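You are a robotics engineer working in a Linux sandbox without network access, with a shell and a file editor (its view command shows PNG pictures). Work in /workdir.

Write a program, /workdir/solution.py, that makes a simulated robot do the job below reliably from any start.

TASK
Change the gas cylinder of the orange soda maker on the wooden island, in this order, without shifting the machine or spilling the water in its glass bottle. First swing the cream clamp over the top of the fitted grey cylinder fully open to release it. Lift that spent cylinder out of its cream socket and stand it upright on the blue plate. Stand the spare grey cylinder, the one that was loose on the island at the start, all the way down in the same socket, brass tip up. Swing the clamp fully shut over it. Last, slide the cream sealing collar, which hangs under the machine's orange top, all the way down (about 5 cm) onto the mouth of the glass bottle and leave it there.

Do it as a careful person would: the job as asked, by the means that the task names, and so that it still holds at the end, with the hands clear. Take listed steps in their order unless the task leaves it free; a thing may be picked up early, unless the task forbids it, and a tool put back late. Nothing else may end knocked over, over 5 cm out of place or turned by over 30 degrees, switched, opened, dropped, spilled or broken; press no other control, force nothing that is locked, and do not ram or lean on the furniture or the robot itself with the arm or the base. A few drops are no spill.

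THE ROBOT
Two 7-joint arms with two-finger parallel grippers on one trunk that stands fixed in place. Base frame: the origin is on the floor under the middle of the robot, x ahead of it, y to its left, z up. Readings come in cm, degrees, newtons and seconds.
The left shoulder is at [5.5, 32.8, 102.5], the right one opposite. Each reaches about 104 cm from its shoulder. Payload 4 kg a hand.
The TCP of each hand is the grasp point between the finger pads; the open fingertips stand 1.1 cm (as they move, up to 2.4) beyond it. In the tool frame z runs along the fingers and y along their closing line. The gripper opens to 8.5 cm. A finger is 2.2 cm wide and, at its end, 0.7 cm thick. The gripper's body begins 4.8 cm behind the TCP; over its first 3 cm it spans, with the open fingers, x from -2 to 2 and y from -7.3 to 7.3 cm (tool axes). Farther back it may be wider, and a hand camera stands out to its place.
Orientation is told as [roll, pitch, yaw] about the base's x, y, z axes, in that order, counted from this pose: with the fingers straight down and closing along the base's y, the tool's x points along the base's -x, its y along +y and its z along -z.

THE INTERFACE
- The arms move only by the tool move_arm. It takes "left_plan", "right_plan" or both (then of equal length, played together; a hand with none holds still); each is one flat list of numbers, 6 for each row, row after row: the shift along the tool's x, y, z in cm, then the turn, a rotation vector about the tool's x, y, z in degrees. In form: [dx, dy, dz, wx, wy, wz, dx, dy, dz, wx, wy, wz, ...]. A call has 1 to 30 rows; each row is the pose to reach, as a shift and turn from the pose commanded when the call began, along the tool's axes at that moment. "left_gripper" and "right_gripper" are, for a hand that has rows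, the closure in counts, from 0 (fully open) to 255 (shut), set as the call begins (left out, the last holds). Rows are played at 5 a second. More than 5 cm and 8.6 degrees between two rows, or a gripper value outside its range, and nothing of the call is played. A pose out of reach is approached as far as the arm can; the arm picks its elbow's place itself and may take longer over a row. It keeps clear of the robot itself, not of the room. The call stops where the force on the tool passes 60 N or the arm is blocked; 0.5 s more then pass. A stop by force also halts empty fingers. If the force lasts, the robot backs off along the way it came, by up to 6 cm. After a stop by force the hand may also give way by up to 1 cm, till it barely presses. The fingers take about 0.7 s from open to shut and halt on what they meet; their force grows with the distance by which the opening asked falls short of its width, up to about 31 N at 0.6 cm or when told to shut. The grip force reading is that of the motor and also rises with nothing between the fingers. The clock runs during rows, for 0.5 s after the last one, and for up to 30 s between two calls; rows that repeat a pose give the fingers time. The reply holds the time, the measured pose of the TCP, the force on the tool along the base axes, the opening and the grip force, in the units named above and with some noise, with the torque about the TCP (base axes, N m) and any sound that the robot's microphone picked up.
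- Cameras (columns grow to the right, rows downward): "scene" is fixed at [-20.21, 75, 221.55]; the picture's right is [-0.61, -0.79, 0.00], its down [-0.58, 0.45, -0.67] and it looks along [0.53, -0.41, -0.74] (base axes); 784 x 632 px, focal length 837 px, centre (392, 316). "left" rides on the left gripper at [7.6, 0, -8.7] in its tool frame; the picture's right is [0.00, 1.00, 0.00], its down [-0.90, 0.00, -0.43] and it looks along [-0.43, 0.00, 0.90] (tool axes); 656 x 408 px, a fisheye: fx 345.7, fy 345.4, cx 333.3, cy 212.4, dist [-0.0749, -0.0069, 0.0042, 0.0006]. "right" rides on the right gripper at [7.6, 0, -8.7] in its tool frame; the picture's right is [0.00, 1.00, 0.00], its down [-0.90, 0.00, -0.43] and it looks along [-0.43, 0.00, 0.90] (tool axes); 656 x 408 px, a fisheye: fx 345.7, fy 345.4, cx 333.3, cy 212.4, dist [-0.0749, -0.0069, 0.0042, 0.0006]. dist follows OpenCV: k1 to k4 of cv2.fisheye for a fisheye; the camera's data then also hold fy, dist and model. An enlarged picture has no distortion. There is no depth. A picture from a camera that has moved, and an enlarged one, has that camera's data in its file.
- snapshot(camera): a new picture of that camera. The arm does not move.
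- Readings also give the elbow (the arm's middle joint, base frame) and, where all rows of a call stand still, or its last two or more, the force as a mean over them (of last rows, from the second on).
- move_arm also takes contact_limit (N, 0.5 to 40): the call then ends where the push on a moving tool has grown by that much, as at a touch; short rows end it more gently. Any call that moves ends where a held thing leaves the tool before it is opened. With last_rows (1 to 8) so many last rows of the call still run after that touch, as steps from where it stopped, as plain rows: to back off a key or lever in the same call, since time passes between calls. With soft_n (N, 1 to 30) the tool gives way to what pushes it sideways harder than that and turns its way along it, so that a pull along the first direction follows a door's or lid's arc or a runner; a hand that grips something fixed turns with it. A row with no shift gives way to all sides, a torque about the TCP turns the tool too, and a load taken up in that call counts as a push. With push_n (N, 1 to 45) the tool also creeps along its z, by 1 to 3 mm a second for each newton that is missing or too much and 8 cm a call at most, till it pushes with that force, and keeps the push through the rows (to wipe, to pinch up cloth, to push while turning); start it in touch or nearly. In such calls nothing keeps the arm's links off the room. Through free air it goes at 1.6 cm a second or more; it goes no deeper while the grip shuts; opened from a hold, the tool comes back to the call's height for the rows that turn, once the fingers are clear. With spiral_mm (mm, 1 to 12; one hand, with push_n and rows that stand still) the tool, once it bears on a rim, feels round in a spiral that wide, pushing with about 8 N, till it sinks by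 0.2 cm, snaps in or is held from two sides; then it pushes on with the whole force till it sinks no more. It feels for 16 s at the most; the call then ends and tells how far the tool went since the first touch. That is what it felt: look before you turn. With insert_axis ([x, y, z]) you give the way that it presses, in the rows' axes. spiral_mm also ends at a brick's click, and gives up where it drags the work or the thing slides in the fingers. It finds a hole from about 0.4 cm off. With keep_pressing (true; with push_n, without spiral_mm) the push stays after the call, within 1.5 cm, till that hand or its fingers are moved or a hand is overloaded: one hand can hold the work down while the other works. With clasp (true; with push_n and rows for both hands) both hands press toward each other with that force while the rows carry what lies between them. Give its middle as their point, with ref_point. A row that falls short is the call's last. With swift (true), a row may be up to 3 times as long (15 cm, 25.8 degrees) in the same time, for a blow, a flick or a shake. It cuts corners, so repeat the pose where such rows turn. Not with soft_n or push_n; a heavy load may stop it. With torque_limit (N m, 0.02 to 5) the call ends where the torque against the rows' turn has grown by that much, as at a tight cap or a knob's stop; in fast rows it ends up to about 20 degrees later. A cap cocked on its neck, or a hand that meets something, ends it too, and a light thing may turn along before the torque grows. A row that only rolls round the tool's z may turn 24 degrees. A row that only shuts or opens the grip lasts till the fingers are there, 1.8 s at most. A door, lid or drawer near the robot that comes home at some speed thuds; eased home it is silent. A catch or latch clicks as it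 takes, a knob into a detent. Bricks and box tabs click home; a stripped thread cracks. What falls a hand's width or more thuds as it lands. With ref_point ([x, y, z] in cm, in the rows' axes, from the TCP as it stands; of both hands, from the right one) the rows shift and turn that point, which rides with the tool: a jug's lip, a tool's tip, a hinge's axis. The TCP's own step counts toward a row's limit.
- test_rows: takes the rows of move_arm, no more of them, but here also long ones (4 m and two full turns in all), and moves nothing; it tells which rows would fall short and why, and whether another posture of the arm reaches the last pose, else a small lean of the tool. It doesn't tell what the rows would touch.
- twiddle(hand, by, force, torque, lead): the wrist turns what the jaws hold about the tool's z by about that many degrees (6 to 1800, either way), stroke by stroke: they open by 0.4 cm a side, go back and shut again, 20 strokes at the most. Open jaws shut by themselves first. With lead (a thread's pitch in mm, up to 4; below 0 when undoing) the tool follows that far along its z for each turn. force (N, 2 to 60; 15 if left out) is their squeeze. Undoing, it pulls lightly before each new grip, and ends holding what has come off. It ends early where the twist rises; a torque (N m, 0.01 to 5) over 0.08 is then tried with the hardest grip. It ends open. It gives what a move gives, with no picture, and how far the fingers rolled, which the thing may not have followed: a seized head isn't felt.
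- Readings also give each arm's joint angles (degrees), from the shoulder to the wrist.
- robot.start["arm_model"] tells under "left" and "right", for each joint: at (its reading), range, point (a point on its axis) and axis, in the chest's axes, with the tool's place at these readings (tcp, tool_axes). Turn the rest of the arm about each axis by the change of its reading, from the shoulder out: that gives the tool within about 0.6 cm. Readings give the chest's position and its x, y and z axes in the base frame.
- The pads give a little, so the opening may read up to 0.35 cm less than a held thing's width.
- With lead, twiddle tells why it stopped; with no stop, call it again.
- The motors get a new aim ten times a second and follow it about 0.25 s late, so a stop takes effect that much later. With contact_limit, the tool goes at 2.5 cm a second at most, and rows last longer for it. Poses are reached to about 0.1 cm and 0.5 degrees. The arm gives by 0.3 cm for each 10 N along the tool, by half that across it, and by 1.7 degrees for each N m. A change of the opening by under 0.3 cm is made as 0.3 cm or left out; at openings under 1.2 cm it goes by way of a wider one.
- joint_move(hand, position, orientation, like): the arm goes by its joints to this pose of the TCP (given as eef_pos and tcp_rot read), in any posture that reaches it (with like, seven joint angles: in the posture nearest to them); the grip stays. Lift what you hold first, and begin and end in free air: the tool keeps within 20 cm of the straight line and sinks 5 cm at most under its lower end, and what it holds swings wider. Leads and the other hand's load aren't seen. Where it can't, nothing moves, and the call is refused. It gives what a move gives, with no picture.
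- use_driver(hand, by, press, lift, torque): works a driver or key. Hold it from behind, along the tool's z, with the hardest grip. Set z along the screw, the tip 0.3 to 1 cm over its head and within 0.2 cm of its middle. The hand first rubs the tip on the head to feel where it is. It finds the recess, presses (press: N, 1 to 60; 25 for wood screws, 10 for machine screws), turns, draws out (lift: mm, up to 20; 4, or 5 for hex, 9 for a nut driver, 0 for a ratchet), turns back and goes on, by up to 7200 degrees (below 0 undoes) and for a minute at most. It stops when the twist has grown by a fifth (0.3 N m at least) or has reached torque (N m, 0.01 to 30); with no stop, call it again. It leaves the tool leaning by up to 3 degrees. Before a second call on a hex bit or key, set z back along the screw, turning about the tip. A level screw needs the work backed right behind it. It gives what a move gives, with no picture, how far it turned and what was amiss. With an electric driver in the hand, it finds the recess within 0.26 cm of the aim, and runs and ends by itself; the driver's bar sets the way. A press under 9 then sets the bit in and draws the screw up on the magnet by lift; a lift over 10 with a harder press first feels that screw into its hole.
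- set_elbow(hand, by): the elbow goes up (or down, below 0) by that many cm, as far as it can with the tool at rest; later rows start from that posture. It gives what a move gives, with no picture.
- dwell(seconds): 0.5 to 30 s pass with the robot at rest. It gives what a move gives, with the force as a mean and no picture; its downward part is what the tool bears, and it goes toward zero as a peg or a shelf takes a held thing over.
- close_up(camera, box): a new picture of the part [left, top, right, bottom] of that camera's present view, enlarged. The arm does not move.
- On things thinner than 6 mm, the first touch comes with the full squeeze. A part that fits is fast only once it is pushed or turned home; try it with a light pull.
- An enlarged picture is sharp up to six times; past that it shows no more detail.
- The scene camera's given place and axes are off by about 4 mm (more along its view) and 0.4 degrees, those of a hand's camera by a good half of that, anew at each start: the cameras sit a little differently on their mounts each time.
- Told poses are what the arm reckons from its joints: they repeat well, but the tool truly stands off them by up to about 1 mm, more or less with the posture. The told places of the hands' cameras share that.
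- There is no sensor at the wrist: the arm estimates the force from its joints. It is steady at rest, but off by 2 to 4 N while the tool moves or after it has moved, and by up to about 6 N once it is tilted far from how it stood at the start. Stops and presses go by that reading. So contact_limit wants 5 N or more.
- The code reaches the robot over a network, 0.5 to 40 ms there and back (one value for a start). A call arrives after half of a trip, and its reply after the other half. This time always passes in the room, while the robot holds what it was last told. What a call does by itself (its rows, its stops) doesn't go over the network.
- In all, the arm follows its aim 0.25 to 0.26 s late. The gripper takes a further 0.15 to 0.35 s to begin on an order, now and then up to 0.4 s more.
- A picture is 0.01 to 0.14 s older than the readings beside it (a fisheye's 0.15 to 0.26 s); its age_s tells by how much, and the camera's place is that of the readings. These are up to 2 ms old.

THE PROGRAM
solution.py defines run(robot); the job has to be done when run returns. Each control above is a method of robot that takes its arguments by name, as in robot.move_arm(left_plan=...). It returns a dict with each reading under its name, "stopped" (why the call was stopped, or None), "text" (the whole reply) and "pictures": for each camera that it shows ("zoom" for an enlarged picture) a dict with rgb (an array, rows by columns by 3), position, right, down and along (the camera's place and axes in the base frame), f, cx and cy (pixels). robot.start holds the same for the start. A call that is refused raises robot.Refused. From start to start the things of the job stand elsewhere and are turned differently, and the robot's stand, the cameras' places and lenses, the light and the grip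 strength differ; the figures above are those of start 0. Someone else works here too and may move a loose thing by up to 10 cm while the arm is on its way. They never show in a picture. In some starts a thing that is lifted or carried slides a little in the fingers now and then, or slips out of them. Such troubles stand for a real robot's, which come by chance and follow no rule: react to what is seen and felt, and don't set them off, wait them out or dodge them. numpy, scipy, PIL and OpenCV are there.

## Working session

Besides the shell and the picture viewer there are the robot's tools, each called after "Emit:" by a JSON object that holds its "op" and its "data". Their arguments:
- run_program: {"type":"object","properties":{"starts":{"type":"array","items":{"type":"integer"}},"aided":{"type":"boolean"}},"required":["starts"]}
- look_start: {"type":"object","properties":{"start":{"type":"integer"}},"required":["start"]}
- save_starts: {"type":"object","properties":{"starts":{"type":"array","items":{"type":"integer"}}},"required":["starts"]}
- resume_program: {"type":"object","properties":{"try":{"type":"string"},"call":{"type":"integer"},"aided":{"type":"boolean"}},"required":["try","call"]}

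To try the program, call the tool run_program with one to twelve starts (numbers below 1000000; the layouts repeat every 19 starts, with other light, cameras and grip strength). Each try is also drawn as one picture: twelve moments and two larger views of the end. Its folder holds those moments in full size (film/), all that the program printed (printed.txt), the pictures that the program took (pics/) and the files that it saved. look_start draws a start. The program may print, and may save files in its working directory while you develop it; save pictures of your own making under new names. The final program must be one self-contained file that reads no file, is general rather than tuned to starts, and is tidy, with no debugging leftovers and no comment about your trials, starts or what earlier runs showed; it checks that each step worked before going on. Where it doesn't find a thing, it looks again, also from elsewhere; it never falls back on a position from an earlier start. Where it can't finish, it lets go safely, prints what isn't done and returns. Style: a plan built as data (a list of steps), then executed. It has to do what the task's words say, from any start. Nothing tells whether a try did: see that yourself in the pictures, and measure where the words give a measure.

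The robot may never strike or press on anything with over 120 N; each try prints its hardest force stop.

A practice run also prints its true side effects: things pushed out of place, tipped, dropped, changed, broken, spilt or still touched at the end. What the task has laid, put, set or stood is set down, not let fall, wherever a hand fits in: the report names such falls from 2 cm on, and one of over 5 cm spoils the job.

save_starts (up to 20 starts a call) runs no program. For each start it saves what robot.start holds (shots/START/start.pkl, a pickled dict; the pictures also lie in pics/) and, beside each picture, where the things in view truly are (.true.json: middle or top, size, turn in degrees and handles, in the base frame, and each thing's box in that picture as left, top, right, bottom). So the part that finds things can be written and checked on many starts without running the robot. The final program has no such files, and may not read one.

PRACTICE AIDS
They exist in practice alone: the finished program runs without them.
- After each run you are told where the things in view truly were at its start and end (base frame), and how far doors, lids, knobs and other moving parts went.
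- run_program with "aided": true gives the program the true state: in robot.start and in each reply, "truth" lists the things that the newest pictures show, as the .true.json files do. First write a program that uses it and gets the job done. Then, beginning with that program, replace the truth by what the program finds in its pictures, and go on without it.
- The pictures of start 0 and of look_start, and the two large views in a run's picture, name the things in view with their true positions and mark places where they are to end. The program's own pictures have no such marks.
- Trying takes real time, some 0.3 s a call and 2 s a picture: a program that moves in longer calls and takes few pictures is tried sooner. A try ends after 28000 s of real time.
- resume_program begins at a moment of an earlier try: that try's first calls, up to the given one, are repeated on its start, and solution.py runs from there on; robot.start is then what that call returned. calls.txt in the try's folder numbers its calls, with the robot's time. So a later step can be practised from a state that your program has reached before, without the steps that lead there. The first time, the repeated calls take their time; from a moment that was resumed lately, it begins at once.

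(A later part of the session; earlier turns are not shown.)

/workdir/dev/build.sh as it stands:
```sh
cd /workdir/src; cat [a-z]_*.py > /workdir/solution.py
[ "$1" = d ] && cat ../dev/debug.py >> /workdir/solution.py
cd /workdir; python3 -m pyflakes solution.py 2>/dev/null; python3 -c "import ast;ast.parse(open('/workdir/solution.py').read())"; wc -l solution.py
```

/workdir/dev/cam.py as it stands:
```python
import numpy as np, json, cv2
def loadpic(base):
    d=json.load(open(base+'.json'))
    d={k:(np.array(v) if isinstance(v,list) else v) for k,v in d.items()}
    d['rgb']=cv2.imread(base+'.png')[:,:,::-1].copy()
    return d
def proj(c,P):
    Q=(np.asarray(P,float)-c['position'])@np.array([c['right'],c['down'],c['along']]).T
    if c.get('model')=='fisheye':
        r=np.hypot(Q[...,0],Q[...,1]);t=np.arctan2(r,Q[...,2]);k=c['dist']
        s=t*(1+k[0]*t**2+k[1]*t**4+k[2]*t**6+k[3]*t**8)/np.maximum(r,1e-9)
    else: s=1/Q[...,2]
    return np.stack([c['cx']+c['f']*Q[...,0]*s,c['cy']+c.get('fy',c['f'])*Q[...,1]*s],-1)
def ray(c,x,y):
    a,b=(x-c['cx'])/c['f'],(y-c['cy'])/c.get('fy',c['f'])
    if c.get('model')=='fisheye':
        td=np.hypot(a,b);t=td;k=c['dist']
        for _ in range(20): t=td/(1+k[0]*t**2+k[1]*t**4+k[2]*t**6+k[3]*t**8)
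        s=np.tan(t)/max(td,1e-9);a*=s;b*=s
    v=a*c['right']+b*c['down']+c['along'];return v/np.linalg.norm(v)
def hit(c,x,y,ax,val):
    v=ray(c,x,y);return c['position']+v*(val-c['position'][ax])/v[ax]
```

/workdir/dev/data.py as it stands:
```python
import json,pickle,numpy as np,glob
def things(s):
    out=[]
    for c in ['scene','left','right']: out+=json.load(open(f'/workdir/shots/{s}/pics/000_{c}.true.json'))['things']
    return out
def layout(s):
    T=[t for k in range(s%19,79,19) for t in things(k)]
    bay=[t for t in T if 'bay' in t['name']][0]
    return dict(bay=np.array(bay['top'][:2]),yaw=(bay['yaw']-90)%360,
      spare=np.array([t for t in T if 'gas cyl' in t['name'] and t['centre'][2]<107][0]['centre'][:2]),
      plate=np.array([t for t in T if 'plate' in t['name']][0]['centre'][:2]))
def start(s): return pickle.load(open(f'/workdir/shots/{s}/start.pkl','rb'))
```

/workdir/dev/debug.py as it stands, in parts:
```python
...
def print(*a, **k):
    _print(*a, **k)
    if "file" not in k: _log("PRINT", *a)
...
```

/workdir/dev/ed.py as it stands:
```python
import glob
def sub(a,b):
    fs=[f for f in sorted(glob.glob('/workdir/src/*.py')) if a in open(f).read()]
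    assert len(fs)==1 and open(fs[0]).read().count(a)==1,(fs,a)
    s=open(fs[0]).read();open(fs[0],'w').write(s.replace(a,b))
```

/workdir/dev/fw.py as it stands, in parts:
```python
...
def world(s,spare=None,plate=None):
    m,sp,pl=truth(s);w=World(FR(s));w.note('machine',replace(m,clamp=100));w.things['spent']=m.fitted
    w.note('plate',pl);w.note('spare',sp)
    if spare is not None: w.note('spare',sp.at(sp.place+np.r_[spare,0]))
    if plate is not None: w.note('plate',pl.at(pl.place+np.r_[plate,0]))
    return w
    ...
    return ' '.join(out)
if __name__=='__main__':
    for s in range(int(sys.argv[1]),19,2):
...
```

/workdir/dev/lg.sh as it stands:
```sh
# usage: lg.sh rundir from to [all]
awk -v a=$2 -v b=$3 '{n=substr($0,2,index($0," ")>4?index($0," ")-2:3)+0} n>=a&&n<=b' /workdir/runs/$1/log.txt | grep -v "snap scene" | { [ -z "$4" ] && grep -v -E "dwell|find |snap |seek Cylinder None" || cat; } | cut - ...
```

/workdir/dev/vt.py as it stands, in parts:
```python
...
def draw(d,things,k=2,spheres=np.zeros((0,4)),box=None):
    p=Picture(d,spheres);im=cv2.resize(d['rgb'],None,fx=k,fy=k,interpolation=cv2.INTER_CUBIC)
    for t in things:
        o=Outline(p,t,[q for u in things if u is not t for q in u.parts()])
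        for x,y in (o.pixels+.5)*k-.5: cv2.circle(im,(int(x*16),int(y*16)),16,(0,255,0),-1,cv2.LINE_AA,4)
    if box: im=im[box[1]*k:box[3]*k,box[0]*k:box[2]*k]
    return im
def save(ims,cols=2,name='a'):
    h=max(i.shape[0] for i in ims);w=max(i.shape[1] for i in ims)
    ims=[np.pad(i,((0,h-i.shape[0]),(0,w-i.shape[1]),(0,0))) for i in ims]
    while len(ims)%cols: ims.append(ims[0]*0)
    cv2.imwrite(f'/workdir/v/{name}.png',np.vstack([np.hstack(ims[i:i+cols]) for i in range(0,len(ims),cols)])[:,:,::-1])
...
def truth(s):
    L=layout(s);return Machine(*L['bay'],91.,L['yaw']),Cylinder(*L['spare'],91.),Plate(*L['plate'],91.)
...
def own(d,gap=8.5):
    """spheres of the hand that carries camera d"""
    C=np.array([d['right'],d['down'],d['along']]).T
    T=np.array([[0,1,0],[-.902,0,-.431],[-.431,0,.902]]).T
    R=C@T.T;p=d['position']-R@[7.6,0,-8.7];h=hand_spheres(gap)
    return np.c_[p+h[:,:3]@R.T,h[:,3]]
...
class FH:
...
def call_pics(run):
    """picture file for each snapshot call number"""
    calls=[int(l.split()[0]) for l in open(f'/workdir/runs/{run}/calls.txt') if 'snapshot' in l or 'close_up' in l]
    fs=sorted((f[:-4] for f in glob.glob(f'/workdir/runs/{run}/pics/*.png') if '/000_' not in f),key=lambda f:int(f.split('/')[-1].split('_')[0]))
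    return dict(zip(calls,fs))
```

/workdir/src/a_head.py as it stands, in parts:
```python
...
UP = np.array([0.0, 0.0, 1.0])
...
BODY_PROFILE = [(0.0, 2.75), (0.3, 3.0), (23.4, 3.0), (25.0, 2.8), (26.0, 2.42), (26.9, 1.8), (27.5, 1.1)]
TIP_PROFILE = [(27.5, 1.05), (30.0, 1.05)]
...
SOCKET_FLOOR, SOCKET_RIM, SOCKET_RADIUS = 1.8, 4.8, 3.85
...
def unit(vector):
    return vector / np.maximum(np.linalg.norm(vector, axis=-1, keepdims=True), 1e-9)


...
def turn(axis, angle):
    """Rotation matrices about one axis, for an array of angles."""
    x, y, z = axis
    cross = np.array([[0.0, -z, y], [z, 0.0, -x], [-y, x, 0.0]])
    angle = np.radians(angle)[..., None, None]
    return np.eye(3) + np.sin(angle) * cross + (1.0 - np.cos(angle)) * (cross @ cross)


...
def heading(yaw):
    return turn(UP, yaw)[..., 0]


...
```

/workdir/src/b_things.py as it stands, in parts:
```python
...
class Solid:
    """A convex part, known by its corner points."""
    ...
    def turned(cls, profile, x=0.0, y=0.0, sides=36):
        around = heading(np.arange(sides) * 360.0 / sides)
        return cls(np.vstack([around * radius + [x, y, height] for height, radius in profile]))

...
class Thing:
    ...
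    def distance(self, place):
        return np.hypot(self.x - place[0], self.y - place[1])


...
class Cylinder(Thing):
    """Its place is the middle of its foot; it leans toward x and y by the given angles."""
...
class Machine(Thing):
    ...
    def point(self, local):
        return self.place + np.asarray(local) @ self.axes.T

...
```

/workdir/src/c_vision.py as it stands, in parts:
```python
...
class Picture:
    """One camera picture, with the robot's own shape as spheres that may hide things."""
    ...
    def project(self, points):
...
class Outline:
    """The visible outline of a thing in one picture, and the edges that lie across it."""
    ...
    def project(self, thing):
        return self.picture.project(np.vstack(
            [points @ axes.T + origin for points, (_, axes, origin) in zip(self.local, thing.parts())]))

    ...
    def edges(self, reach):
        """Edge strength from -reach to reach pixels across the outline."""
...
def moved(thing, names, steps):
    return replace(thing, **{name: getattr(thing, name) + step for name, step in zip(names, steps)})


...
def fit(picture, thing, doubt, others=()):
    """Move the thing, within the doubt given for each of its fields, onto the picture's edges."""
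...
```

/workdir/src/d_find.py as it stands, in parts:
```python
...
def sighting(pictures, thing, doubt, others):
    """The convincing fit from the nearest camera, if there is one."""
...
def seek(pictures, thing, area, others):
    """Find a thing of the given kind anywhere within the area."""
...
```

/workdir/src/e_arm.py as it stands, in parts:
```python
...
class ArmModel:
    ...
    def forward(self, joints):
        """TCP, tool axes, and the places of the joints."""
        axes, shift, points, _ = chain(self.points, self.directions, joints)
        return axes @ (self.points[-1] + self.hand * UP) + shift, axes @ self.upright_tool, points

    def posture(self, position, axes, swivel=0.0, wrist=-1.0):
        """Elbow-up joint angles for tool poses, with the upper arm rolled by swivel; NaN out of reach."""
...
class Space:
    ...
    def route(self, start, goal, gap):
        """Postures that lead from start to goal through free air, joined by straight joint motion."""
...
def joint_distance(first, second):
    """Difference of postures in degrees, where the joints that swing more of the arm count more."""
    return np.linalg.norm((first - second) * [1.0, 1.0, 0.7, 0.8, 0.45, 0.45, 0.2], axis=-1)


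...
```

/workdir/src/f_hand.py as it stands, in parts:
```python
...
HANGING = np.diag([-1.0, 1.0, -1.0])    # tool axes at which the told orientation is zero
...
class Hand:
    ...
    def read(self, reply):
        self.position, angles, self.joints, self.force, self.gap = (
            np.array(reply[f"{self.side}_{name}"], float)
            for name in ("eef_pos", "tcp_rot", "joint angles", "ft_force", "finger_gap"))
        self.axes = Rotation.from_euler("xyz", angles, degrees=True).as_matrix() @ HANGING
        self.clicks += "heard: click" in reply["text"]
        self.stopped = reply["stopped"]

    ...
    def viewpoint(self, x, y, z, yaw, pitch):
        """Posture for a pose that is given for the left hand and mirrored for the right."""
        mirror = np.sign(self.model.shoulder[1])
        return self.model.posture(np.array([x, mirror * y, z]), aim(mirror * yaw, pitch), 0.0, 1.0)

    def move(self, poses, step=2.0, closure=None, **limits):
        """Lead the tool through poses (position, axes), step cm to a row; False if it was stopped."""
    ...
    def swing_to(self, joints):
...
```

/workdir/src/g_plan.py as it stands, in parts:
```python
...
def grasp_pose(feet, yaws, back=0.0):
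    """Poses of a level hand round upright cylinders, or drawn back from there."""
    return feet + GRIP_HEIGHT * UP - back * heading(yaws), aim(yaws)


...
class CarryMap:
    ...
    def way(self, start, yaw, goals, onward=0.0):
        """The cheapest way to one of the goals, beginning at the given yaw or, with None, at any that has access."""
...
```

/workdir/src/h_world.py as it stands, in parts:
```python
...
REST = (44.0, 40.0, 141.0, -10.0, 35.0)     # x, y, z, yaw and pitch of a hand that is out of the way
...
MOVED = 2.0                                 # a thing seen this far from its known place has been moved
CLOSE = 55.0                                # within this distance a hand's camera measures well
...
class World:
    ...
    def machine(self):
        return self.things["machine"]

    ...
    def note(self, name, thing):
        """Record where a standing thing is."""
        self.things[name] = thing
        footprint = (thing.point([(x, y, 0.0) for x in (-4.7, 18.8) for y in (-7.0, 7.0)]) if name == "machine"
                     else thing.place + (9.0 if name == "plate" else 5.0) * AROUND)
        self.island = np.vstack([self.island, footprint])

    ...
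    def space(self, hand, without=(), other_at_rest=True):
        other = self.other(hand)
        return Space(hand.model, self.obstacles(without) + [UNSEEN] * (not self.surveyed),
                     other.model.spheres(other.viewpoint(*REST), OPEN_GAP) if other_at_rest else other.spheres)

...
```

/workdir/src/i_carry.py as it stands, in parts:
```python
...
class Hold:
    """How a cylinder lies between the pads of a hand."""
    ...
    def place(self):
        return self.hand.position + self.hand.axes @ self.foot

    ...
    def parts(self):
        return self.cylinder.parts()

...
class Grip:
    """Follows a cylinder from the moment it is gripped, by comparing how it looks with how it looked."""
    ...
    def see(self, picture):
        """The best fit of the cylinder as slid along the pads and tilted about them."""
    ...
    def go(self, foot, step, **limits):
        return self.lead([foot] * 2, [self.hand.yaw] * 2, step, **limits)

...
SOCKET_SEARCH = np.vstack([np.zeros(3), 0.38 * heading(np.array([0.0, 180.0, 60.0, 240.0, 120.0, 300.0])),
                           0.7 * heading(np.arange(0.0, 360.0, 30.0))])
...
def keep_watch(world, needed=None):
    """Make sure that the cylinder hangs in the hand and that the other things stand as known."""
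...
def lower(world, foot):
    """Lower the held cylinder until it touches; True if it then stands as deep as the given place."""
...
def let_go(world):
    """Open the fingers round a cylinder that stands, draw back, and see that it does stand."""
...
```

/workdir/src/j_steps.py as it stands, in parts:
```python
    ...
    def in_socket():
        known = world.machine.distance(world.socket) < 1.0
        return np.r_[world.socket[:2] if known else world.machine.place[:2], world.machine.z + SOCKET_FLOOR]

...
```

```bash
cd /workdir/dev; cat > t5.py <<'E'
from vt import *
ims=[]
for run,c,h in (('017_start17',210,(19.14,-.08,.05,.1)),('017_start17',215,(19.14,-.08,.05,.1)),('017_start11',450,(18.83,.04,.22,-.36)),('017_start11',458,(18.83,.04,.22,-.36))):
    d=loadpic(call_pics(run)[c]);H=Hold(FH(d),*h);sp=own(d,5.96)
    f=fit(Picture(d,sp),H,{"height":.4});print(f.hits,f.misses,f.thing.height)
    ims.append(draw(d,[H],1,sp))
save(ims)
E
python3 t5.py
```

```text
39 75 19.06648386883471
40 71 19.0710540961388
76 36 18.76452586356079
80 32 18.76168091771975
```

View /workdir/v/a.png

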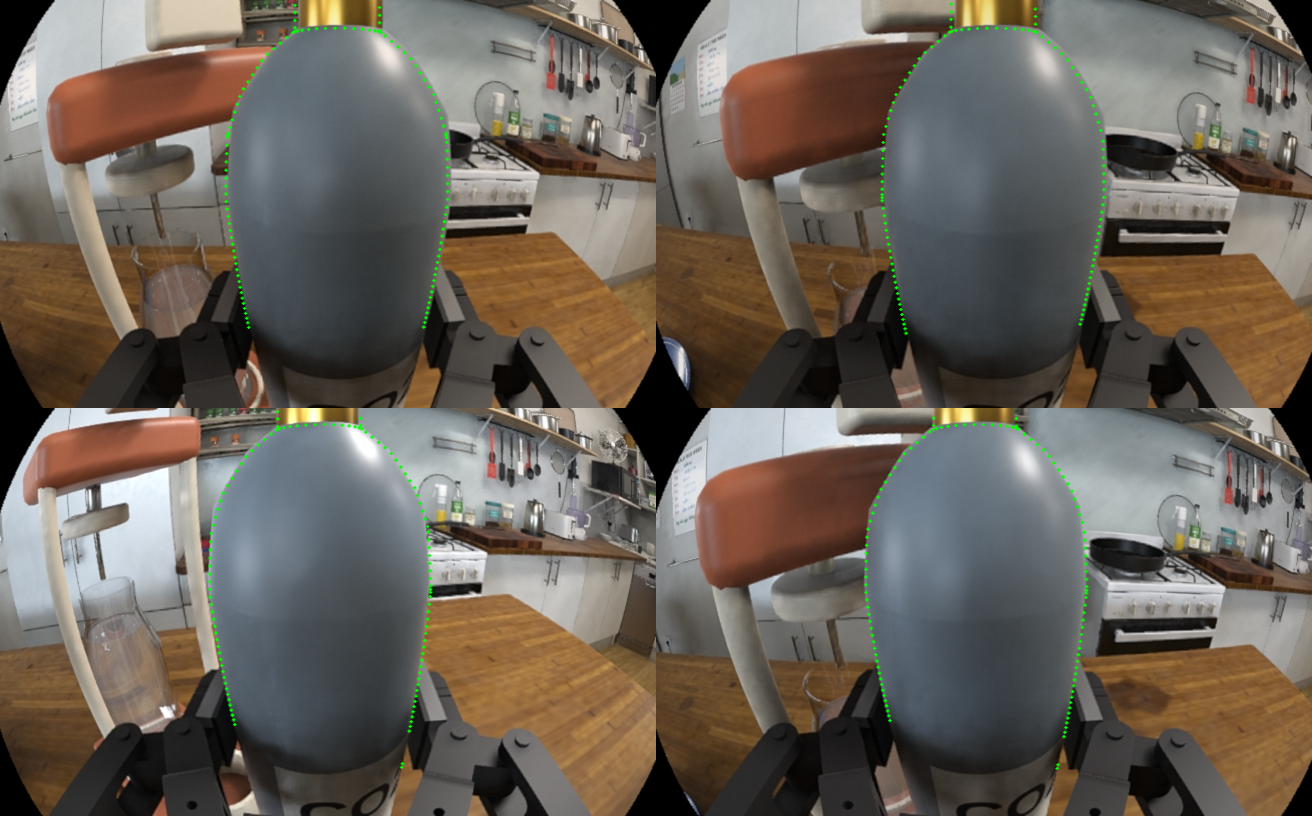

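```bash
cd /workdir/dev; cat > prof.py <<'E'
from vt import *
import re,pickle
def samples():
    out=[]
    for run in ('017_start17','017_start11','017_start9','017_start2'):
        cp=call_pics(run);L=open(f'/workdir/runs/{run}/log.txt').read().split('\n');held=[];st=[]
        for l in L:
            m=re.match(r'\[\s*(\d+).*check hold \((.*?)\) last.*ref \((.*?)\)',l)
            if m: held.append((int(m[1]),[float(v) for v in m[3].split()]))
            m=re.match(r'\[\s*(\d+).*find (spare|spent) \((.*?)\) \d+/\d+ d(\d+)',l)
            if m and int(m[4])<24: st.append((int(m[1])-1,[float(v) for v in m[3].split()]))
        for c,h in held[:40:3]:
            d=loadpic(cp[c]);out.append((run,c,Picture(d,own(d,5.96)),Hold(FH(d),h[0],0,h[2],h[3])))
        for c,h in st[:10]:
            if c in cp and 'scene' not in cp[c]:
                d=loadpic(cp[c]);out.append((run,c,Picture(d,own(d)),Cylinder(*h)))
    return out
SS=samples()
def resid(prof,tip,show=True):
    S.BODY,S.TIP=Solid.turned(prof,sides=72),Solid.turned(tip,sides=36)
    R={Hold:[],Cylinder:[]};hm={Hold:[],Cylinder:[]};dep=[]
    for run,c,p,t in SS:
        f=fit(p,t,{"height":.3,"depth":.2,"aside":.2} if isinstance(t,Hold) else {"x":.3,"y":.3,"z":.25});hm[type(t)].append((f.hits,f.misses))
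        o=Outline(p,f.thing,[]);e=o.edges(6);k=(e*np.exp(-.5*(np.arange(-6,7)/4)**2))[:,1:-1].argmax(1)+1;rows=np.arange(len(e))
        b,tp,a=e[rows,k-1],e[rows,k],e[rows,k+1];off=k-6+np.clip((a-b)/np.maximum(2*(2*tp-a-b),1e-6),-1,1)
        loc=np.vstack(o.local);parts=f.thing.parts();ax,org=parts[0][1:]
        grown=p.project((loc+0.02*unit(loc*[1,1,0]))@ax.T+org);slope=((grown-o.pixels)*o.normals).sum(1)/.02
        part=np.r_[np.zeros(len(o.local[0])),np.ones(len(o.local[1]))]
        ok=(tp>.15)&(np.abs(slope)>5)
        R[type(t)].append(np.c_[loc[:,2],off/slope,part][ok])
    for T in R:
        a=np.vstack(R[T]);print(T.__name__,np.mean(hm[T],0),np.min(np.array(hm[T])[:,0]/np.sum(hm[T],1)).round(2))
        if show:
            print(' '.join(f"{h:.1f}:{np.median(a[m,1]):+.2f}" for h in np.arange(14,27.6,.5) for m in [(np.abs(a[:,0]-h)<.25)&(a[:,2]==0)] if m.sum()>8),'tip',np.median(a[a[:,2]==1,1]).round(2))
if __name__=='__main__':
    print(len(SS));resid(BODY_PROFILE,TIP_PROFILE)
E
python3 prof.py
```

```text
82
Hold [91.1  21.95] 0.69
16.5:+0.01 17.0:+0.00 18.5:+0.01 19.0:+0.01 19.5:+0.01 20.0:+0.01 20.5:-0.00 21.0:+0.00 21.5:+0.00 22.0:+0.00 22.5:+0.00 23.0:+0.00 23.5:+0.00 24.0:-0.00 24.5:-0.02 25.0:-0.01 25.5:+0.07 26.0:-0.03 26.5:-0.01 27.0:+0.00 27.5:+0.01 tip -0.04
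Cylinder [164.03  23.95] 0.64
14.0:+0.01 14.5:+0.01 15.0:+0.01 15.5:+0.01 16.0:+0.01 16.5:+0.01 17.0:+0.01 17.5:+0.00 18.0:+0.01 18.5:+0.00 19.0:+0.00 19.5:-0.00 20.0:-0.00 20.5:-0.00 21.0:+0.00 21.5:-0.00 22.0:-0.00 22.5:-0.00 23.0:-0.00 23.5:-0.00 24.0:-0.01 24.5:-0.02 25.0:-0.02 25.5:+0.05 26.0:-0.04 26.5:-0.02 27.0:+0.01 27.5:+0.02 tip -0.06
```

```bash
cd /workdir; n=$(grep "PRINT Trying" runs/017_start17/log.txt | cut -c2-4); W=330 sh dev/lg.sh 017_start17 $((n-7)) $((n+4)); echo; n=$(grep "REFUSED" runs/017_start9/log.txt | head -1| cut -c2-4); W=230 sh dev/lg.sh 017_start9 $((n-14)) $((n+1)); grep -A1 "^ *$n " runs/017_start9/calls.txt | cut -c1-400; echo; n=$(grep "PRINT Trying" runs/017_start11/log.txt | head -1 | cut -c2-4); W=160 sh dev/lg.sh 017_start11 $((n-4)) $((n+8)) all | grep -E "spare|PRINT|joint_move|Cyl"
```

```text
[156  205.8] move_arm l 8 {'left_gripper': 255} [81.57, -11.15, 110.04] [169.8, 90.0, -27.8] F [5.0, 0.7, -4.1] gap 5.96 q [ 62  59  51  78 -20 -27 -25] 
[158  206.8]     plan_transfer spare left sw 55.0 cost 148 [ 81.61 -11.17  92.5 ] -18 > [77.97 19.82 96.8 ] 48 room 1.0 tq 33.9 final True 0.7s
[159  209.6] move_arm l 5  [81.53, -11.31, 111.81] [159.4, 89.7, -38.6] F [2.8, -4.0, -1.4] gap 5.96 q [ 62  58  51  77 -18 -26 -25] 
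[161  210.6]     check hold (20.81 -0.00 0.04 0.00) last (20.95 0.71 0.06 0.11) 72/34 ref (19.18 -0.00 0.06 0.11) foot [ 81.66 -11.39  91.  ] unloaded -4.1 1.0s
[162  210.6] PRINT Trying again to stand the spare cylinder in the socket: the spare cylinder slipped or touched something.
[164  212.9]     check hold (20.81 -0.00 0.04 0.00) last (20.96 0.36 0.06 0.11) 76/32 ref (20.95 -0.00 0.06 0.11) foot [ 81.66 -11.39  91.  ] unloaded -4.1 0.1s
[165  215.5] move_arm l 8 {'left_gripper': 0} [81.59, -11.18, 111.51] [-63.3, 90.0, 98.9] F [2.9, -1.3, -4.8] gap 8.53 q [ 62  58  51  77 -18 -26 -25] 
[166  218.0] move_arm l 10  [72.07, -8.12, 111.49] [-73.7, 90.0, 88.5] F [2.9, -0.6, -3.7] gap 8.53 q [ 73  50  54  99 -18 -37 -24] 

[270  388.4] joint_move l   [43.99, 39.97, 141.03] [-0.2, 55.0, 169.9] F [-2.4, 0.3, -1.1] gap 8.51 q [-40 -14   1  74 -40  80  43] 
[270  388.4]     route 3 0.6s
[271  391.2] joint_move r   [55.03, -36.55, 138.49] [0.1, 64.5, -170.3] F [2.5, 1.8, -2.2] gap 8.48 q [-28 -10  -5  86 -39  51  42] 
[275  394.8] joint_move r   [61.98, -29.93, 134.99] [2.6, 72.7, -168.5] F [3.6, 0.5, -0.8] gap 8.48 q [-17  -6 -12  96 -40  22  42] 
[279  398.3] joint_move r   [63.98, -21.55, 131.7] [14.7, 80.5, -156.5] F [3.0, 1.6, -3.1] gap 8.48 q [ -7  -2 -20 106 -37  -6  38] 
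[283  401.9] joint_move r   [60.87, -13.3, 129.75] [99.0, 85.4, -70.8] F [3.7, 1.7, -1.5] gap 8.48 q [  2   2 -28 117 -37 -36  37] 
[284  401.9] joint_move REFUSED it found no way there; nothing moved
[284  401.9] PRINT Stopping: it found no way there; nothing moved.
[284  401.9]     route 2 0.0s
284 403.0 s dwell
285 403.0 s snapshot

[579  675.4]     seek Cylinder None 0.0s
[579  675.4]     find spare (85.27 20.20 92.95 0.00 0.00) 70/9 d38 0.0s
[580  677.4] joint_move l   [69.76, 43.95, 124.35] [12.4, 79.8, 148.6] F [2.5, 1.1, -0.3] gap 0.0 q [-39  32  -2  73 -82  79 102] 
[583  678.4]     seek Cylinder None 0.0s
[583  678.4]     seek Cylinder (93.45 10.64 92.84 0.00 0.00) 38/7 d57 0.0s
[583  678.4]     find spare (93.45 10.64 92.84 0.00 0.00) 38/7 d57 0.1s
[583  678.4] PRINT Trying again to take the hands clear: moved: the spare cylinder.
[586  679.8]     seek Cylinder None 0.0s
[586  679.8]     find spare (93.30 10.85 92.85 0.00 0.00) 37/8 d54 0.0s
[587  681.7] joint_move l   [62.05, 41.58, 131.19] [10.1, 68.5, 150.6] F [1.2, 1.7, 2.1] gap 0.0 q [-40  17  -1  74 -68  79  83] 
[588  683.4] joint_move l   [53.52, 40.43, 136.49] [5.5, 58.8, 157.6] F [-0.1, 0.4, 1.2] gap 0.0 q [-38   2   2  74 -54  80  63] 
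[589  685.1] joint_move l   [43.97, 40.03, 141.02] [0.0, 55.0, 170.1] F [-0.4, 0.8, 1.2] gap 0.0 q [-40 -14   1  74 -40  80  43] 
```

```bash
cd /workdir/dev; cat > t5.py <<'E'
from vt import *
cp=call_pics('017_start11');ims=[]
for c in (582,583):
    d=loadpic(cp[c]);ims.append(draw(d,[Cylinder(93.45,10.64,92.84),replace(truth(11)[0],collar=5.3)],1,own(d,0) if c==582 else np.zeros((0,4))))
save(ims)
E
python3 t5.py; cd ..; grep -E "plan_transfer" runs/017_start9/log.txt | cut -c1-170; W=200 sh dev/lg.sh 017_start9 284 297 | head -8
```

```text
[ 47   76.5]     plan_transfer spent right sw 30.0 cost 883 [ 69.74 -22.46  96.8 ] 72 > [69.54  2.59 92.5 ] 36 room 1.1 tq 27.5 final False 4.2s
[ 47   76.5]     plan_transfer spent right sw 30.0 cost 236 [ 69.74 -22.46  96.8 ] 48 > [ 59.54 -12.41  92.5 ] 54 room 1.1 tq 23.0 final False 4.3s
[ 47   76.5]     plan_transfer spare left sw -30.0 cost 32 [ 55.2 -27.2  92.5] -48 > [64.54 -4.91 92.5 ] -48 room 5.8 tq 30.8 final True 3.7s
[ 89  135.2]     plan_transfer spare left sw -30.0 cost 33 [ 55.12 -27.31  92.5 ] -48 > [64.54 -4.91 92.5 ] -48 room 5.9 tq 30.8 final True 0.5s
[117  174.0]     plan_transfer spent right sw 30.0 cost 457 [ 69.79 -22.84  96.8 ] 48 > [ 57.22 -15.03  92.5 ] 54 room 1.4 tq 23.1 final False 3.9s
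[145  218.6]     plan_transfer spent right sw 30.0 cost 462 [ 69.45 -22.24  96.8 ] 48 > [ 56.82 -14.77  92.5 ] 54 room 1.1 tq 22.9 final False 4.1s
[170  254.3]     plan_transfer spent left sw -30.0 cost 252 [ 56.68 -14.9   92.5 ] -24 > [87.35 17.43 94.1 ] -30 room 2.8 tq 32.8 final True 3.4s
[217  308.8]     plan_transfer spent left sw -30.0 cost 255 [ 56.94 -14.8   92.5 ] -24 > [87.35 17.43 94.1 ] -30 room 2.5 tq 32.8 final True 0.5s
[265  374.1]     plan_transfer spare right sw 30.0 cost 106 [64.58 -5.09 92.5 ] 6 > [ 69.44 -22.24  96.8 ] 48 room 1.1 tq 25.8 final True 3.6s
[284  401.9] joint_move REFUSED it found no way there; nothing moved
[284  401.9] PRINT Stopping: it found no way there; nothing moved.
[284  401.9]     route 2 0.0s
[288  405.5] joint_move r   [64.01, -21.65, 131.64] [14.4, 80.5, -156.9] F [3.3, 1.0, -3.0] gap 8.48 q [ -6  -2 -19 107 -37  -7  37] 
[292  409.0] joint_move r   [62.1, -29.94, 134.87] [2.5, 72.3, -168.7] F [3.7, -0.1, -2.4] gap 8.48 q [-18  -6 -13  96 -38  22  40] 
[293  411.2] joint_move r   [55.07, -36.55, 138.41] [0.3, 64.2, -170.3] F [3.3, -0.2, -0.7] gap 8.48 q [-27 -10  -4  85 -38  51  41] 
[294  413.4] joint_move r   [43.97, -39.99, 141.05] [0.4, 55.1, -169.8] F [2.0, 0.9, -2.0] gap 8.48 q [-42 -14   0  75 -41  81  44] 
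[297  414.5] PRINT Not done: stand the spare cylinder in the socket; swing the clamp shut; slide the collar down onto the bottle; take the hands clear.
```

View /workdir/v/a.png

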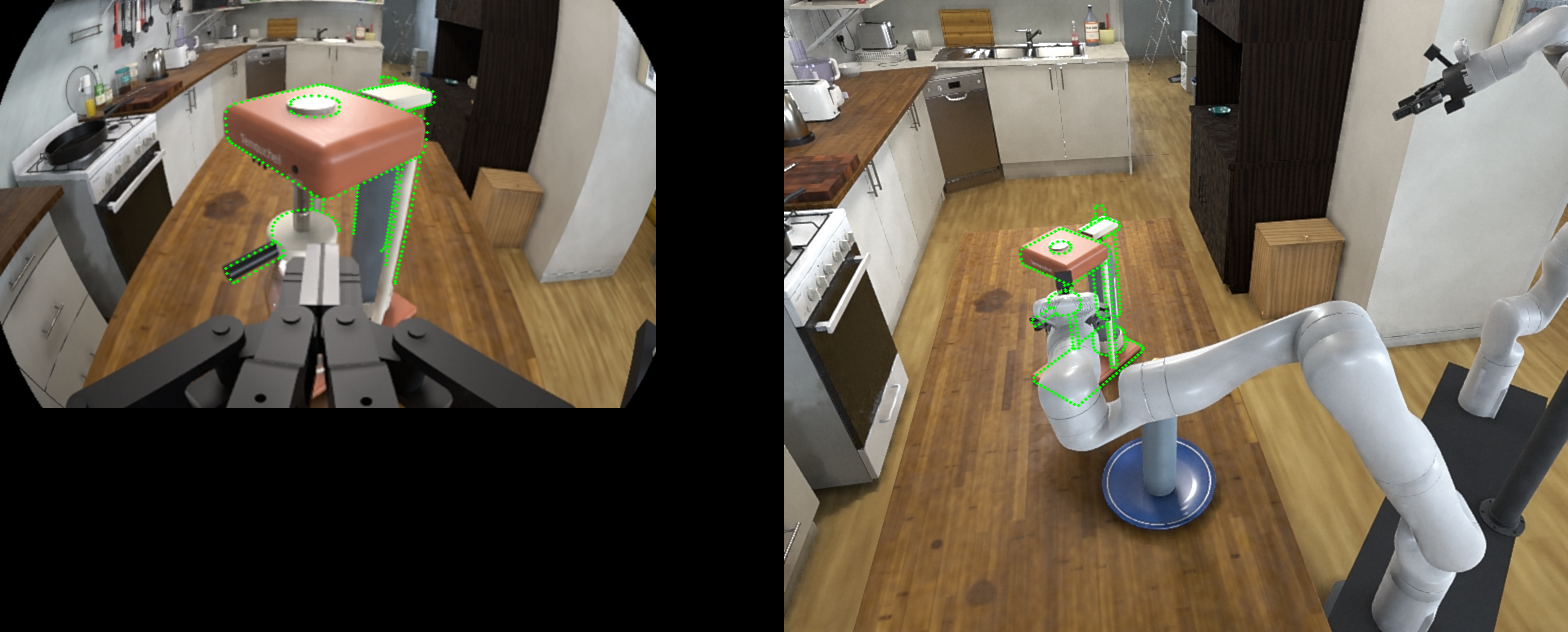

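```bash
cd /workdir/dev; cat > t6.py <<'E'
from fw import *
w=world(9);w.note('spare',Cylinder(64.58,-5.09,91));w.things['spent']=Cylinder(87.2,17.4,91.5)
h=w.hands[1];goal=h.model.posture(*grasp_pose(w.things['spare'].place,6.,10.),30.)
for k in w.hands: k.joints=k.viewpoint(*REST);k.position,k.axes,_=k.model.forward(k.joints)
st=w.space(h,other_at_rest=False).route(h.posture,goal,8.5);print(st.round())
for a,b in zip(st,st[1:]):
    for j in np.linspace(a,b,int(joint_distance(a,b)/22)+2)[1:]:
        p,R,_=h.model.forward(j);print(j.round(),p,Rotation.from_matrix(R@HANGING).as_euler('xyz',degrees=True))
print(h.model.low,h.model.high)
E
python3 t6.py; cd ..; sed -n '270,284p' runs/017_start9/calls.txt | cut -c1-200; grep -h REFUSED runs/*/log.txt | head
```

```text
[[-41. -14.  -0.  74. -40.  80.  43.]
 [ 19.   5. -30. 129. -37. -64.  35.]
 [ 30.  31. -30. 134. -49. -89.  24.]]
[-29. -10.  -6.  85. -40.  51.  42.] [ 55.02 -36.62 138.52] [   0.01   64.35 -170.35]
[-17.  -6. -12.  96. -39.  22.  40.] [ 62.   -30.06 135.07] [   1.88   72.49 -169.26]
[ -5.  -3. -18. 107. -38.  -6.  39.] [ 64.02 -21.81 131.77] [  13.52   80.56 -157.88]
[  7.   1. -24. 118. -37. -35.  37.] [ 60.96 -13.46 129.79] [ 97.79  85.47 -72.3 ]
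[ 19.   5. -30. 129. -37. -64.  35.] [ 53.3   -6.58 129.82] [152.78  75.89 -13.68]
[ 24.  18. -30. 131. -43. -77.  30.] [ 55.17  -6.08 119.71] [171.36  84.26   1.35]
[ 30.  31. -30. 134. -49. -89.  24.] [ 54.63  -6.14 110.  ] [174.  90.   0.]
[-175. -126. -175.   15. -175. -117. -175.] [175. 126. 175. 145. 175. 117. 175.]
270 388.4 s joint_move
271 391.2 s joint_move
272 392.2 s dwell
273 392.2 s snapshot
274 392.3 s snapshot
275 394.8 s joint_move
276 395.8 s dwell
277 395.8 s snapshot
278 395.9 s snapshot
279 398.3 s joint_move
280 399.4 s dwell
281 399.4 s snapshot
282 399.4 s snapshot
283 401.9 s joint_move
284 403.0 s dwell
[284  401.9] joint_move REFUSED it found no way there; nothing moved<sys>:0: UserWarning: Gimbal lock detected. Setting third angle to zero since it is not possible to uniquely determine all angles.
```

```bash
cd /workdir; cat > solution.py <<'E'
import numpy as np
def run(robot):
    s=robot.start;q0=s["right_joint angles"];p0=s["right_eef_pos"];r0=s["right_tcp_rot"];print(q0,p0,r0)
    def t(tag,p,r,like):
        try:
            d=robot.joint_move(hand="right",position=p,orientation=r,**({"like":like} if like else {}));print(tag,"ok",d["right_joint angles"],d["right_eef_pos"])
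            robot.joint_move(hand="right",position=p0,orientation=r0,like=q0)
        except robot.Refused as e: print(tag,"refused",e)
    P,R,L=[53.3,-6.58,129.82],[152.78,75.89,-13.68],[19,5,-30,129,-37,-64,35]
    t("same",P,R,L);t("again",P,R,L);t("nolike",P,R,None)
    t("higher",[53.3,-6.58,133],R,L);t("lower",[53.3,-6.58,126],R,L);t("farther",[57,-6.58,129.8],R,L)
    t("next",[55.17,-6.08,119.71],[171.36,84.26,1.35],[24,18,-30,131,-43,-77,30])
    t("last",[54.63,-6.14,110.],[174,90,0],[30,31,-30,134,-49,-89,24])
E
```

```text
(no output)
```

Emit:
{"op": "resume_program", "data": {"try": "017_start9", "call": 283}}

```text
start 9: the program ran to its end; ended at 418 s after 11 calls; force stops 0; side effects: none; picture: runs/018_start9/film.png
truly, at the start (base frame, cm): soda maker cylinder clamp middle [69.2, -22.5, 123.7], turned to -0.0 degrees (shut 0.0, open 100.0); soda gas cylinder middle [69.4, -22.3, 107.8], turned -45.0 degrees; side plate middle [87.2, 17.4, 92.1], turned -23.0 degrees; soda gas cylinder middle [54.9, -27.3, 106.0], turned -136.0 degrees; soda maker cylinder bay top [69.4, -22.3, 92.8], turned 135.0 degrees; soda maker sealing head middle [78.7, -13.0, 117.4], slid to 0.06 (shut 0.0, open 5.3); soda maker middle [74.3, -17.4, 107.7], turned 135.0 degrees
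truly, at the end (base frame, cm): soda maker cylinder clamp middle [72.0, -19.7, 128.7], turned to 100.0 degrees (shut 0.0, open 100.0); soda gas cylinder middle [87.2, 17.4, 106.5], turned -45.0 degrees; side plate middle [87.2, 17.4, 92.1], turned -23.0 degrees; soda gas cylinder middle [64.4, -4.9, 106.0], turned -135.0 degrees; soda maker cylinder bay top [69.4, -22.3, 92.8], turned 135.0 degrees; soda maker sealing head middle [78.7, -13.0, 117.4], slid to 0.05 (shut 0.0, open 5.3); soda maker gas button middle [77.3, -14.4, 124.8], slid to -0.0 (shut 0.0, open 0.3); soda maker middle [74.3, -17.4, 107.7], turned 135.0 degrees; soda carafe middle [78.0, -13.7, 101.9], turned 180.0 degrees
truly, parts that move: soda maker cylinder clamp turns from 0 (shut) to 100 (open) degrees: -0 at the start, -0 to 100 on the way, 100 at the end; soda maker sealing head slides from 0 (shut) to 53 (open) mm: 0.6 at the start, 0.5 to 0.6 on the way, 0.5 at the end; soda maker gas button slides from 0 (shut) to 3 (open) mm: -0 at the start, -0 to -0 on the way, -0 at the end
[2.3, 2.0, -28.3, 117.2, -36.6, -35.8, 36.9] [60.86, -13.31, 129.76] [99.0, 85.4, -70.8]
same refused it found no way there; nothing moved
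again refused it found no way there; nothing moved
nolike refused it found no way there; nothing moved
higher ok [11.4, 2.1, -35.7, 123.7, -38.7, -57.5, 39.0] [53.3, -6.54, 132.98]
lower refused it found no way there; nothing moved
farther refused it found no way there; nothing moved
next ok [24.7, 18.3, -29.3, 130.2, -42.4, -76.0, 29.9] [55.15, -6.06, 119.72]
last ok [32.8, 30.7, -26.3, 133.1, -48.0, -87.4, 22.7] [54.6, -6.15, 109.99]
```

```bash
cd /workdir/dev; cat > /tmp/e2.py <<'E'
import sys;sys.path.insert(0,'/workdir/dev')
from ed import sub
sub("(25.0, 2.8), (26.0, 2.42), (26.9, 1.8), (27.5, 1.1)]\nTIP_PROFILE = [(27.5, 1.05), (30.0, 1.05)]","(25.0, 2.79), (25.5, 2.67), (26.9, 1.8), (27.5, 1.1)]\nTIP_PROFILE = [(27.5, 1.0), (30.0, 1.0)]")
sub('''        self.read(self.robot.joint_move(hand=self.side, position=position.tolist(),
                                        orientation=angles.tolist(), like=joints.tolist()))
''','''        try:
            self.read(self.robot.joint_move(hand=self.side, position=position.tolist(),
                                            orientation=angles.tolist(), like=joints.tolist()))
        except self.robot.Refused:
            self.move(zip(*self.model.forward(np.linspace(self.posture, joints, 5)[1:])[:2]))
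''')
sub('''    def swing_to(self, joints):
''','''    def swing_to(self, joints):
        """Go to a nearby posture by the joints or, where that is refused, lead the tool along the same way."""
''')
sub('''    @property
    def convincing(self):''','''    @property
    def support(self):
        return self.hits - self.misses

    @property
    def convincing(self):''')
sub("key=lambda found: found.hits - found.misses)","key=lambda found: found.support)")
sub('''        """Fit a known thing where it was, or else seek it nearby."""
        thing, others = self.things[name], self.others(name)
        middle = thing.point((10.2, 0.0, 0.0)) if name == "machine" else thing.place
        return (sighting(pictures, thing, thing.DOUBT, others)
                or seek(pictures, thing, middle[:2, None] + [-reach, reach], others))
''','''        """Fit a known thing where it was, or else at a place nearby that the pictures bear out much better."""
        thing, others = self.things[name], self.others(name)
        found = sighting(pictures, thing, thing.DOUBT, others)
        if found or self.support(name) == "socket":
            return found
        middle = thing.point((10.2, 0.0, 0.0)) if name == "machine" else thing.place
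        found = seek(pictures, thing, middle[:2, None] + [-reach, reach], others)
        if found and found.thing.distance(thing.place) > MOVED:
            new, old = (sum(fit(picture, guess, thing.DOUBT, others).support for picture in pictures)
                        for guess in (found.thing, thing))
            return found if new > old + thing.LEAST_HITS else None
        return found
''')
sub('''        """Record where a standing thing is."""
        self.things[name] = thing
''','''        """Record where a standing thing is; a cylinder in the socket goes along with the machine."""
        if name == "machine":
            self.things.update({key: thing.fitted for key in self.things if self.support(key) == "socket"})
        self.things[name] = thing
''')
sub("CLOSE = 55.0                                # within this distance a hand's camera measures well","NEAR, FAR = 16.0, 55.0                      # between these distances a hand's camera measures well")
sub("found.distance < CLOSE and","NEAR < found.distance < FAR and")
sub('''        """The best fit of the cylinder as slid along the pads and tilted about them."""
        best = fit(picture, self.seen, {"height": 0.4, "tilt": 0.7})
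        if best.hits < 2 * best.misses or not best.convincing:
            for slide, tilt in itertools.product(np.arange(-1.0, 8.0), (0.0, -7.0, 7.0)):
                found = fit(picture, moved(self.seen, ("height", "tilt"), (slide, tilt)), {"height": 0.4, "tilt": 2.0})
                if found.hits - found.misses > best.hits - best.misses + 8:
                    best = found
        return best
''','''        """The cylinder as it was, or else as slid along the pads or tilted about them, if that fits much better."""
        best = fit(picture, self.seen, Hold.DOUBT)
        for tilts, doubt in (((0.0,), Hold.DOUBT), ((-5.0, 5.0), {**Hold.DOUBT, "tilt": 2.0})):
            if not best.exact:
                fits = [fit(picture, moved(self.seen, ("height", "tilt"), change), doubt)
                        for change in itertools.product(np.arange(-1.0, 8.0), tilts)]
                best = max([best] + [found for found in fits if found.support > best.support + 20],
                           key=lambda found: found.support)
        return best
''')
sub('''    LEAST_HITS = 40
''','''    LEAST_HITS = 40
    DOUBT = {"height": 0.4, "depth": 0.05, "aside": 0.1}
''')
sub('''    def lift(self, height):
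        """Raise the foot to a height; the arm gives way under the load, so this may take a few moves."""
        foot = np.r_[self.hold.place[:2], height]
        for _ in range(4):
            if not self.go(foot, 0.4) or self.hold.place[2] > height - 0.3:
                break
''','''    def settle(self, foot, within, **limits):
        """Bring the foot close to a place; the arm gives way under the load, so this may take a few moves."""
        for _ in range(4):
            if np.linalg.norm(self.hold.place - foot) < within or not self.go(foot, 0.4, **limits):
                break

    def lift(self, height):
        self.settle(np.r_[self.hold.place[:2], height], 0.3)
''')
sub('''SOCKET_SEARCH = np.vstack([np.zeros(3), 0.38 * heading(np.array([0.0, 180.0, 60.0, 240.0, 120.0, 300.0])),
                           0.7 * heading(np.arange(0.0, 360.0, 30.0))])


''','')
sub('''def survey(world):''','''SOCKET_SEARCH = sorted((0.28 * (first * heading(0.0) + second * heading(60.0))
                        for first, second in itertools.product(range(-3, 4), repeat=2)), key=np.linalg.norm)[:31]


def survey(world):''')
sub('''    grip, over_rim = world.grip, (SOCKET_RIM - SOCKET_FLOOR + 0.7) * UP
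    for offset in SOCKET_SEARCH @ turn(UP, grip.hand.yaw).T:
        grip.go(in_socket() + offset + over_rim, 0.3, contact_limit=7.0)
        if lower(world, in_socket() + offset):
            return let_go(world)
        grip.lift(grip.hold.place[2] + 0.7)
        keep_watch(world)
''','''    grip, rim = world.grip, world.machine.z + SOCKET_RIM
    for offset in SOCKET_SEARCH:
        foot = in_socket() + offset
        grip.settle(np.r_[foot[:2], rim + 0.6], 0.08, contact_limit=7.0)
        if lower(world, foot) or (grip.hold.place[2] < rim - 0.5 and lower(world, foot)):
            return let_go(world)
        grip.lift(rim + 0.6)
        keep_watch(world)
''')
E
python3 /tmp/e2.py; sh build.sh; cat > t7.py <<'E'
from prof import *
import itertools
resid(BODY_PROFILE,TIP_PROFILE)
class G: pass
bad=0
for run,c,p,t in SS:
    if not isinstance(t,Hold): continue
    g=G();o=[]
    for dh,dt in ((0,0),(-.3,0),(-2.5,0),(0,3),(0,-3),(0,6),(-2,-6)):
        g.seen=moved(t,('height','tilt'),(dh,dt));f=Grip.see(g,p);o.append(f"{f.thing.height-t.height:+.2f},{f.thing.tilt:+.1f}({f.hits}/{f.misses})")
    print(run[4:],c,' '.join(o))
E
python3 t7.py | awk 'NR<6||NR%2==0' | cut -c1-200
```

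```text
1590 solution.py
Hold [96.83 16.24] 0.73
16.5:+0.01 18.5:+0.00 19.0:+0.01 19.5:+0.01 20.0:+0.01 20.5:-0.00 21.0:-0.00 21.5:+0.00 22.0:+0.00 22.5:+0.00 23.0:+0.00 23.5:+0.00 24.0:-0.00 24.5:-0.01 25.0:-0.01 25.5:+0.02 26.0:+0.02 26.5:+0.00 27
Cylinder [168.18  19.75] 0.74
14.0:+0.01 14.5:+0.01 15.0:+0.01 15.5:+0.01 16.0:+0.01 16.5:+0.01 17.0:+0.01 17.5:+0.00 18.0:+0.00 18.5:+0.00 19.0:+0.00 19.5:-0.00 20.0:-0.00 20.5:-0.00 21.0:+0.00 21.5:-0.00 22.0:-0.00 22.5:-0.00 23
start17 82 -0.07,+0.0(103/12) -0.07,+0.0(103/12) -0.07,+0.0(103/12) -0.07,+0.3(99/15) -0.07,-0.3(103/13) -0.07,+0.6(98/16) -0.07,+0.4(100/14)
start17 95 +0.42,+0.0(107/10) +0.42,+0.0(107/10) +0.42,+0.0(107/10) +0.44,+3.0(83/29) +0.42,-0.1(105/10) +0.42,+0.7(101/13) +0.43,+0.6(102/13)
start17 122 -0.09,+0.0(102/14) -0.09,+0.0(102/14) -0.09,+0.0(102/14) -0.11,+3.0(84/26) -0.09,-0.0(102/14) -0.10,+0.6(99/13) -0.10,+0.5(101/12)
start17 200 -0.07,+0.0(95/18) -0.07,+0.0(95/18) -0.07,+0.0(95/17) -0.07,-0.6(98/17) -0.08,-1.2(99/16) -0.07,+0.5(97/15) -0.08,-1.4(99/18)
start11 80 -0.08,+0.0(108/5) -0.08,+0.0(108/5) -0.08,+0.0(108/5) -0.07,+1.2(105/7) -0.08,-0.1(107/7) -0.07,+0.6(106/6) -0.08,+0.4(109/4)
start11 105 -0.07,+0.0(104/9) -0.07,+0.0(104/9) -0.07,+0.0(104/9) -0.07,+0.2(106/6) -0.07,-0.2(104/10) -0.06,+0.4(106/7) -0.06,+0.3(105/7)
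start11 173 -0.05,+0.0(101/13) -0.05,+0.0(101/13) -0.06,+0.0(101/13) -0.07,-0.9(103/11) -0.11,-3.0(99/19) -0.05,+0.1(102/12) -0.08,-1.5(101/12)
start11 226 -0.06,+0.0(102/11) -0.06,+0.0(102/11) -0.06,+0.0(102/11) -0.07,-0.8(106/8) -0.12,-3.0(99/21) -0.07,-0.5(105/9) -0.08,-1.3(106/10)
start11 253 -0.07,+0.0(93/19) -0.07,+0.0(93/19) -0.07,+0.0(94/18) -0.07,-0.2(94/20) -0.08,-0.8(97/18) -0.07,-0.0(93/19) -0.07,-0.2(94/19)
start11 277 -0.06,+0.0(95/19) -0.06,+0.0(95/19) -0.06,+0.0(95/19) -0.06,+0.1(99/14) -0.06,-0.3(100/14) -0.06,+0.3(97/14) -0.06,+0.3(97/17)
start11 301 -0.05,+0.0(94/19) -0.06,+0.0(92/21) -0.05,+0.0(94/19) -0.06,-0.1(94/20) -0.07,-0.8(94/20) -0.05,+0.2(95/19) -0.06,-0.1(96/17)
start9 92 -0.10,+0.0(108/7) -0.11,+0.0(108/7) -0.11,+0.0(108/7) -0.10,+0.0(111/5) -0.16,-3.0(95/23) -0.10,+0.2(110/5) -0.10,+0.0(111/5)
start9 148 -0.09,+0.0(101/10) -0.09,+0.0(100/11) -0.09,+0.0(102/9) -0.07,+3.0(82/24) -0.09,+0.2(102/9) -0.09,+0.2(103/7) -0.09,+0.1(99/12)
start9 225 -0.10,+0.0(97/18) -0.10,+0.0(97/18) -0.10,+0.0(98/16) -0.10,-0.2(101/13) -0.10,-0.7(100/15) -0.10,+0.0(99/15) -0.10,-0.1(97/17)
start9 251 -0.09,+0.0(89/21) -0.09,+0.0(89/21) -0.09,+0.0(89/21) -0.10,-0.5(95/18) -0.11,-1.1(97/17) -0.10,-0.3(95/18) -0.10,-0.4(94/19)
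start2 134 -0.09,+0.0(82/31) -0.09,+0.0(82/31) -0.09,+0.0(82/31) -0.09,+0.2(80/34) -0.08,-3.0(76/42) -0.10,+0.6(77/35) -0.10,+0.4(79/34)
start2 160 -0.09,+0.0(91/24) -0.09,+0.0(91/24) -0.09,+0.0(91/24) -0.09,+0.2(90/26) -0.09,+0.4(88/26) -0.09,+0.5(86/29) -0.09,+0.2(91/25)
start2 236 -0.12,+0.0(92/20) -0.12,+0.0(92/20) -0.12,+0.0(93/19) -0.12,+0.4(91/20) -0.12,-0.2(92/20) -0.12,+0.6(89/22) -0.12,+0.5(89/22)
start2 260 -0.12,+0.0(92/20) -0.12,+0.0(92/20) -0.12,+0.0(92/20) -0.12,+0.3(90/21) -0.12,-0.2(91/21) -0.12,+0.5(88/23) -0.12,+0.4(91/20)
start2 284 -0.12,+0.0(83/28) -0.12,+0.0(82/29) -0.12,+0.0(84/27) -0.12,+0.8(84/27) -0.20,-3.0(77/39) -0.12,+0.0(84/28) -0.13,-1.1(86/29)
start2 308 -0.11,+0.0(91/20) -0.11,+0.0(91/20) -0.12,+0.0(91/20) -0.11,+0.2(91/21) -0.11,-0.4(94/19) -0.12,+0.4(88/23) -0.11,+0.2(90/21)
start2 332 -0.11,+0.0(96/15) -0.11,+0.0(95/16) -0.11,+0.0(98/13) -0.11,-0.3(98/14) -0.11,+0.1(100/11) -0.11,+0.0(97/14) -0.11,-0.2(100/11)
```

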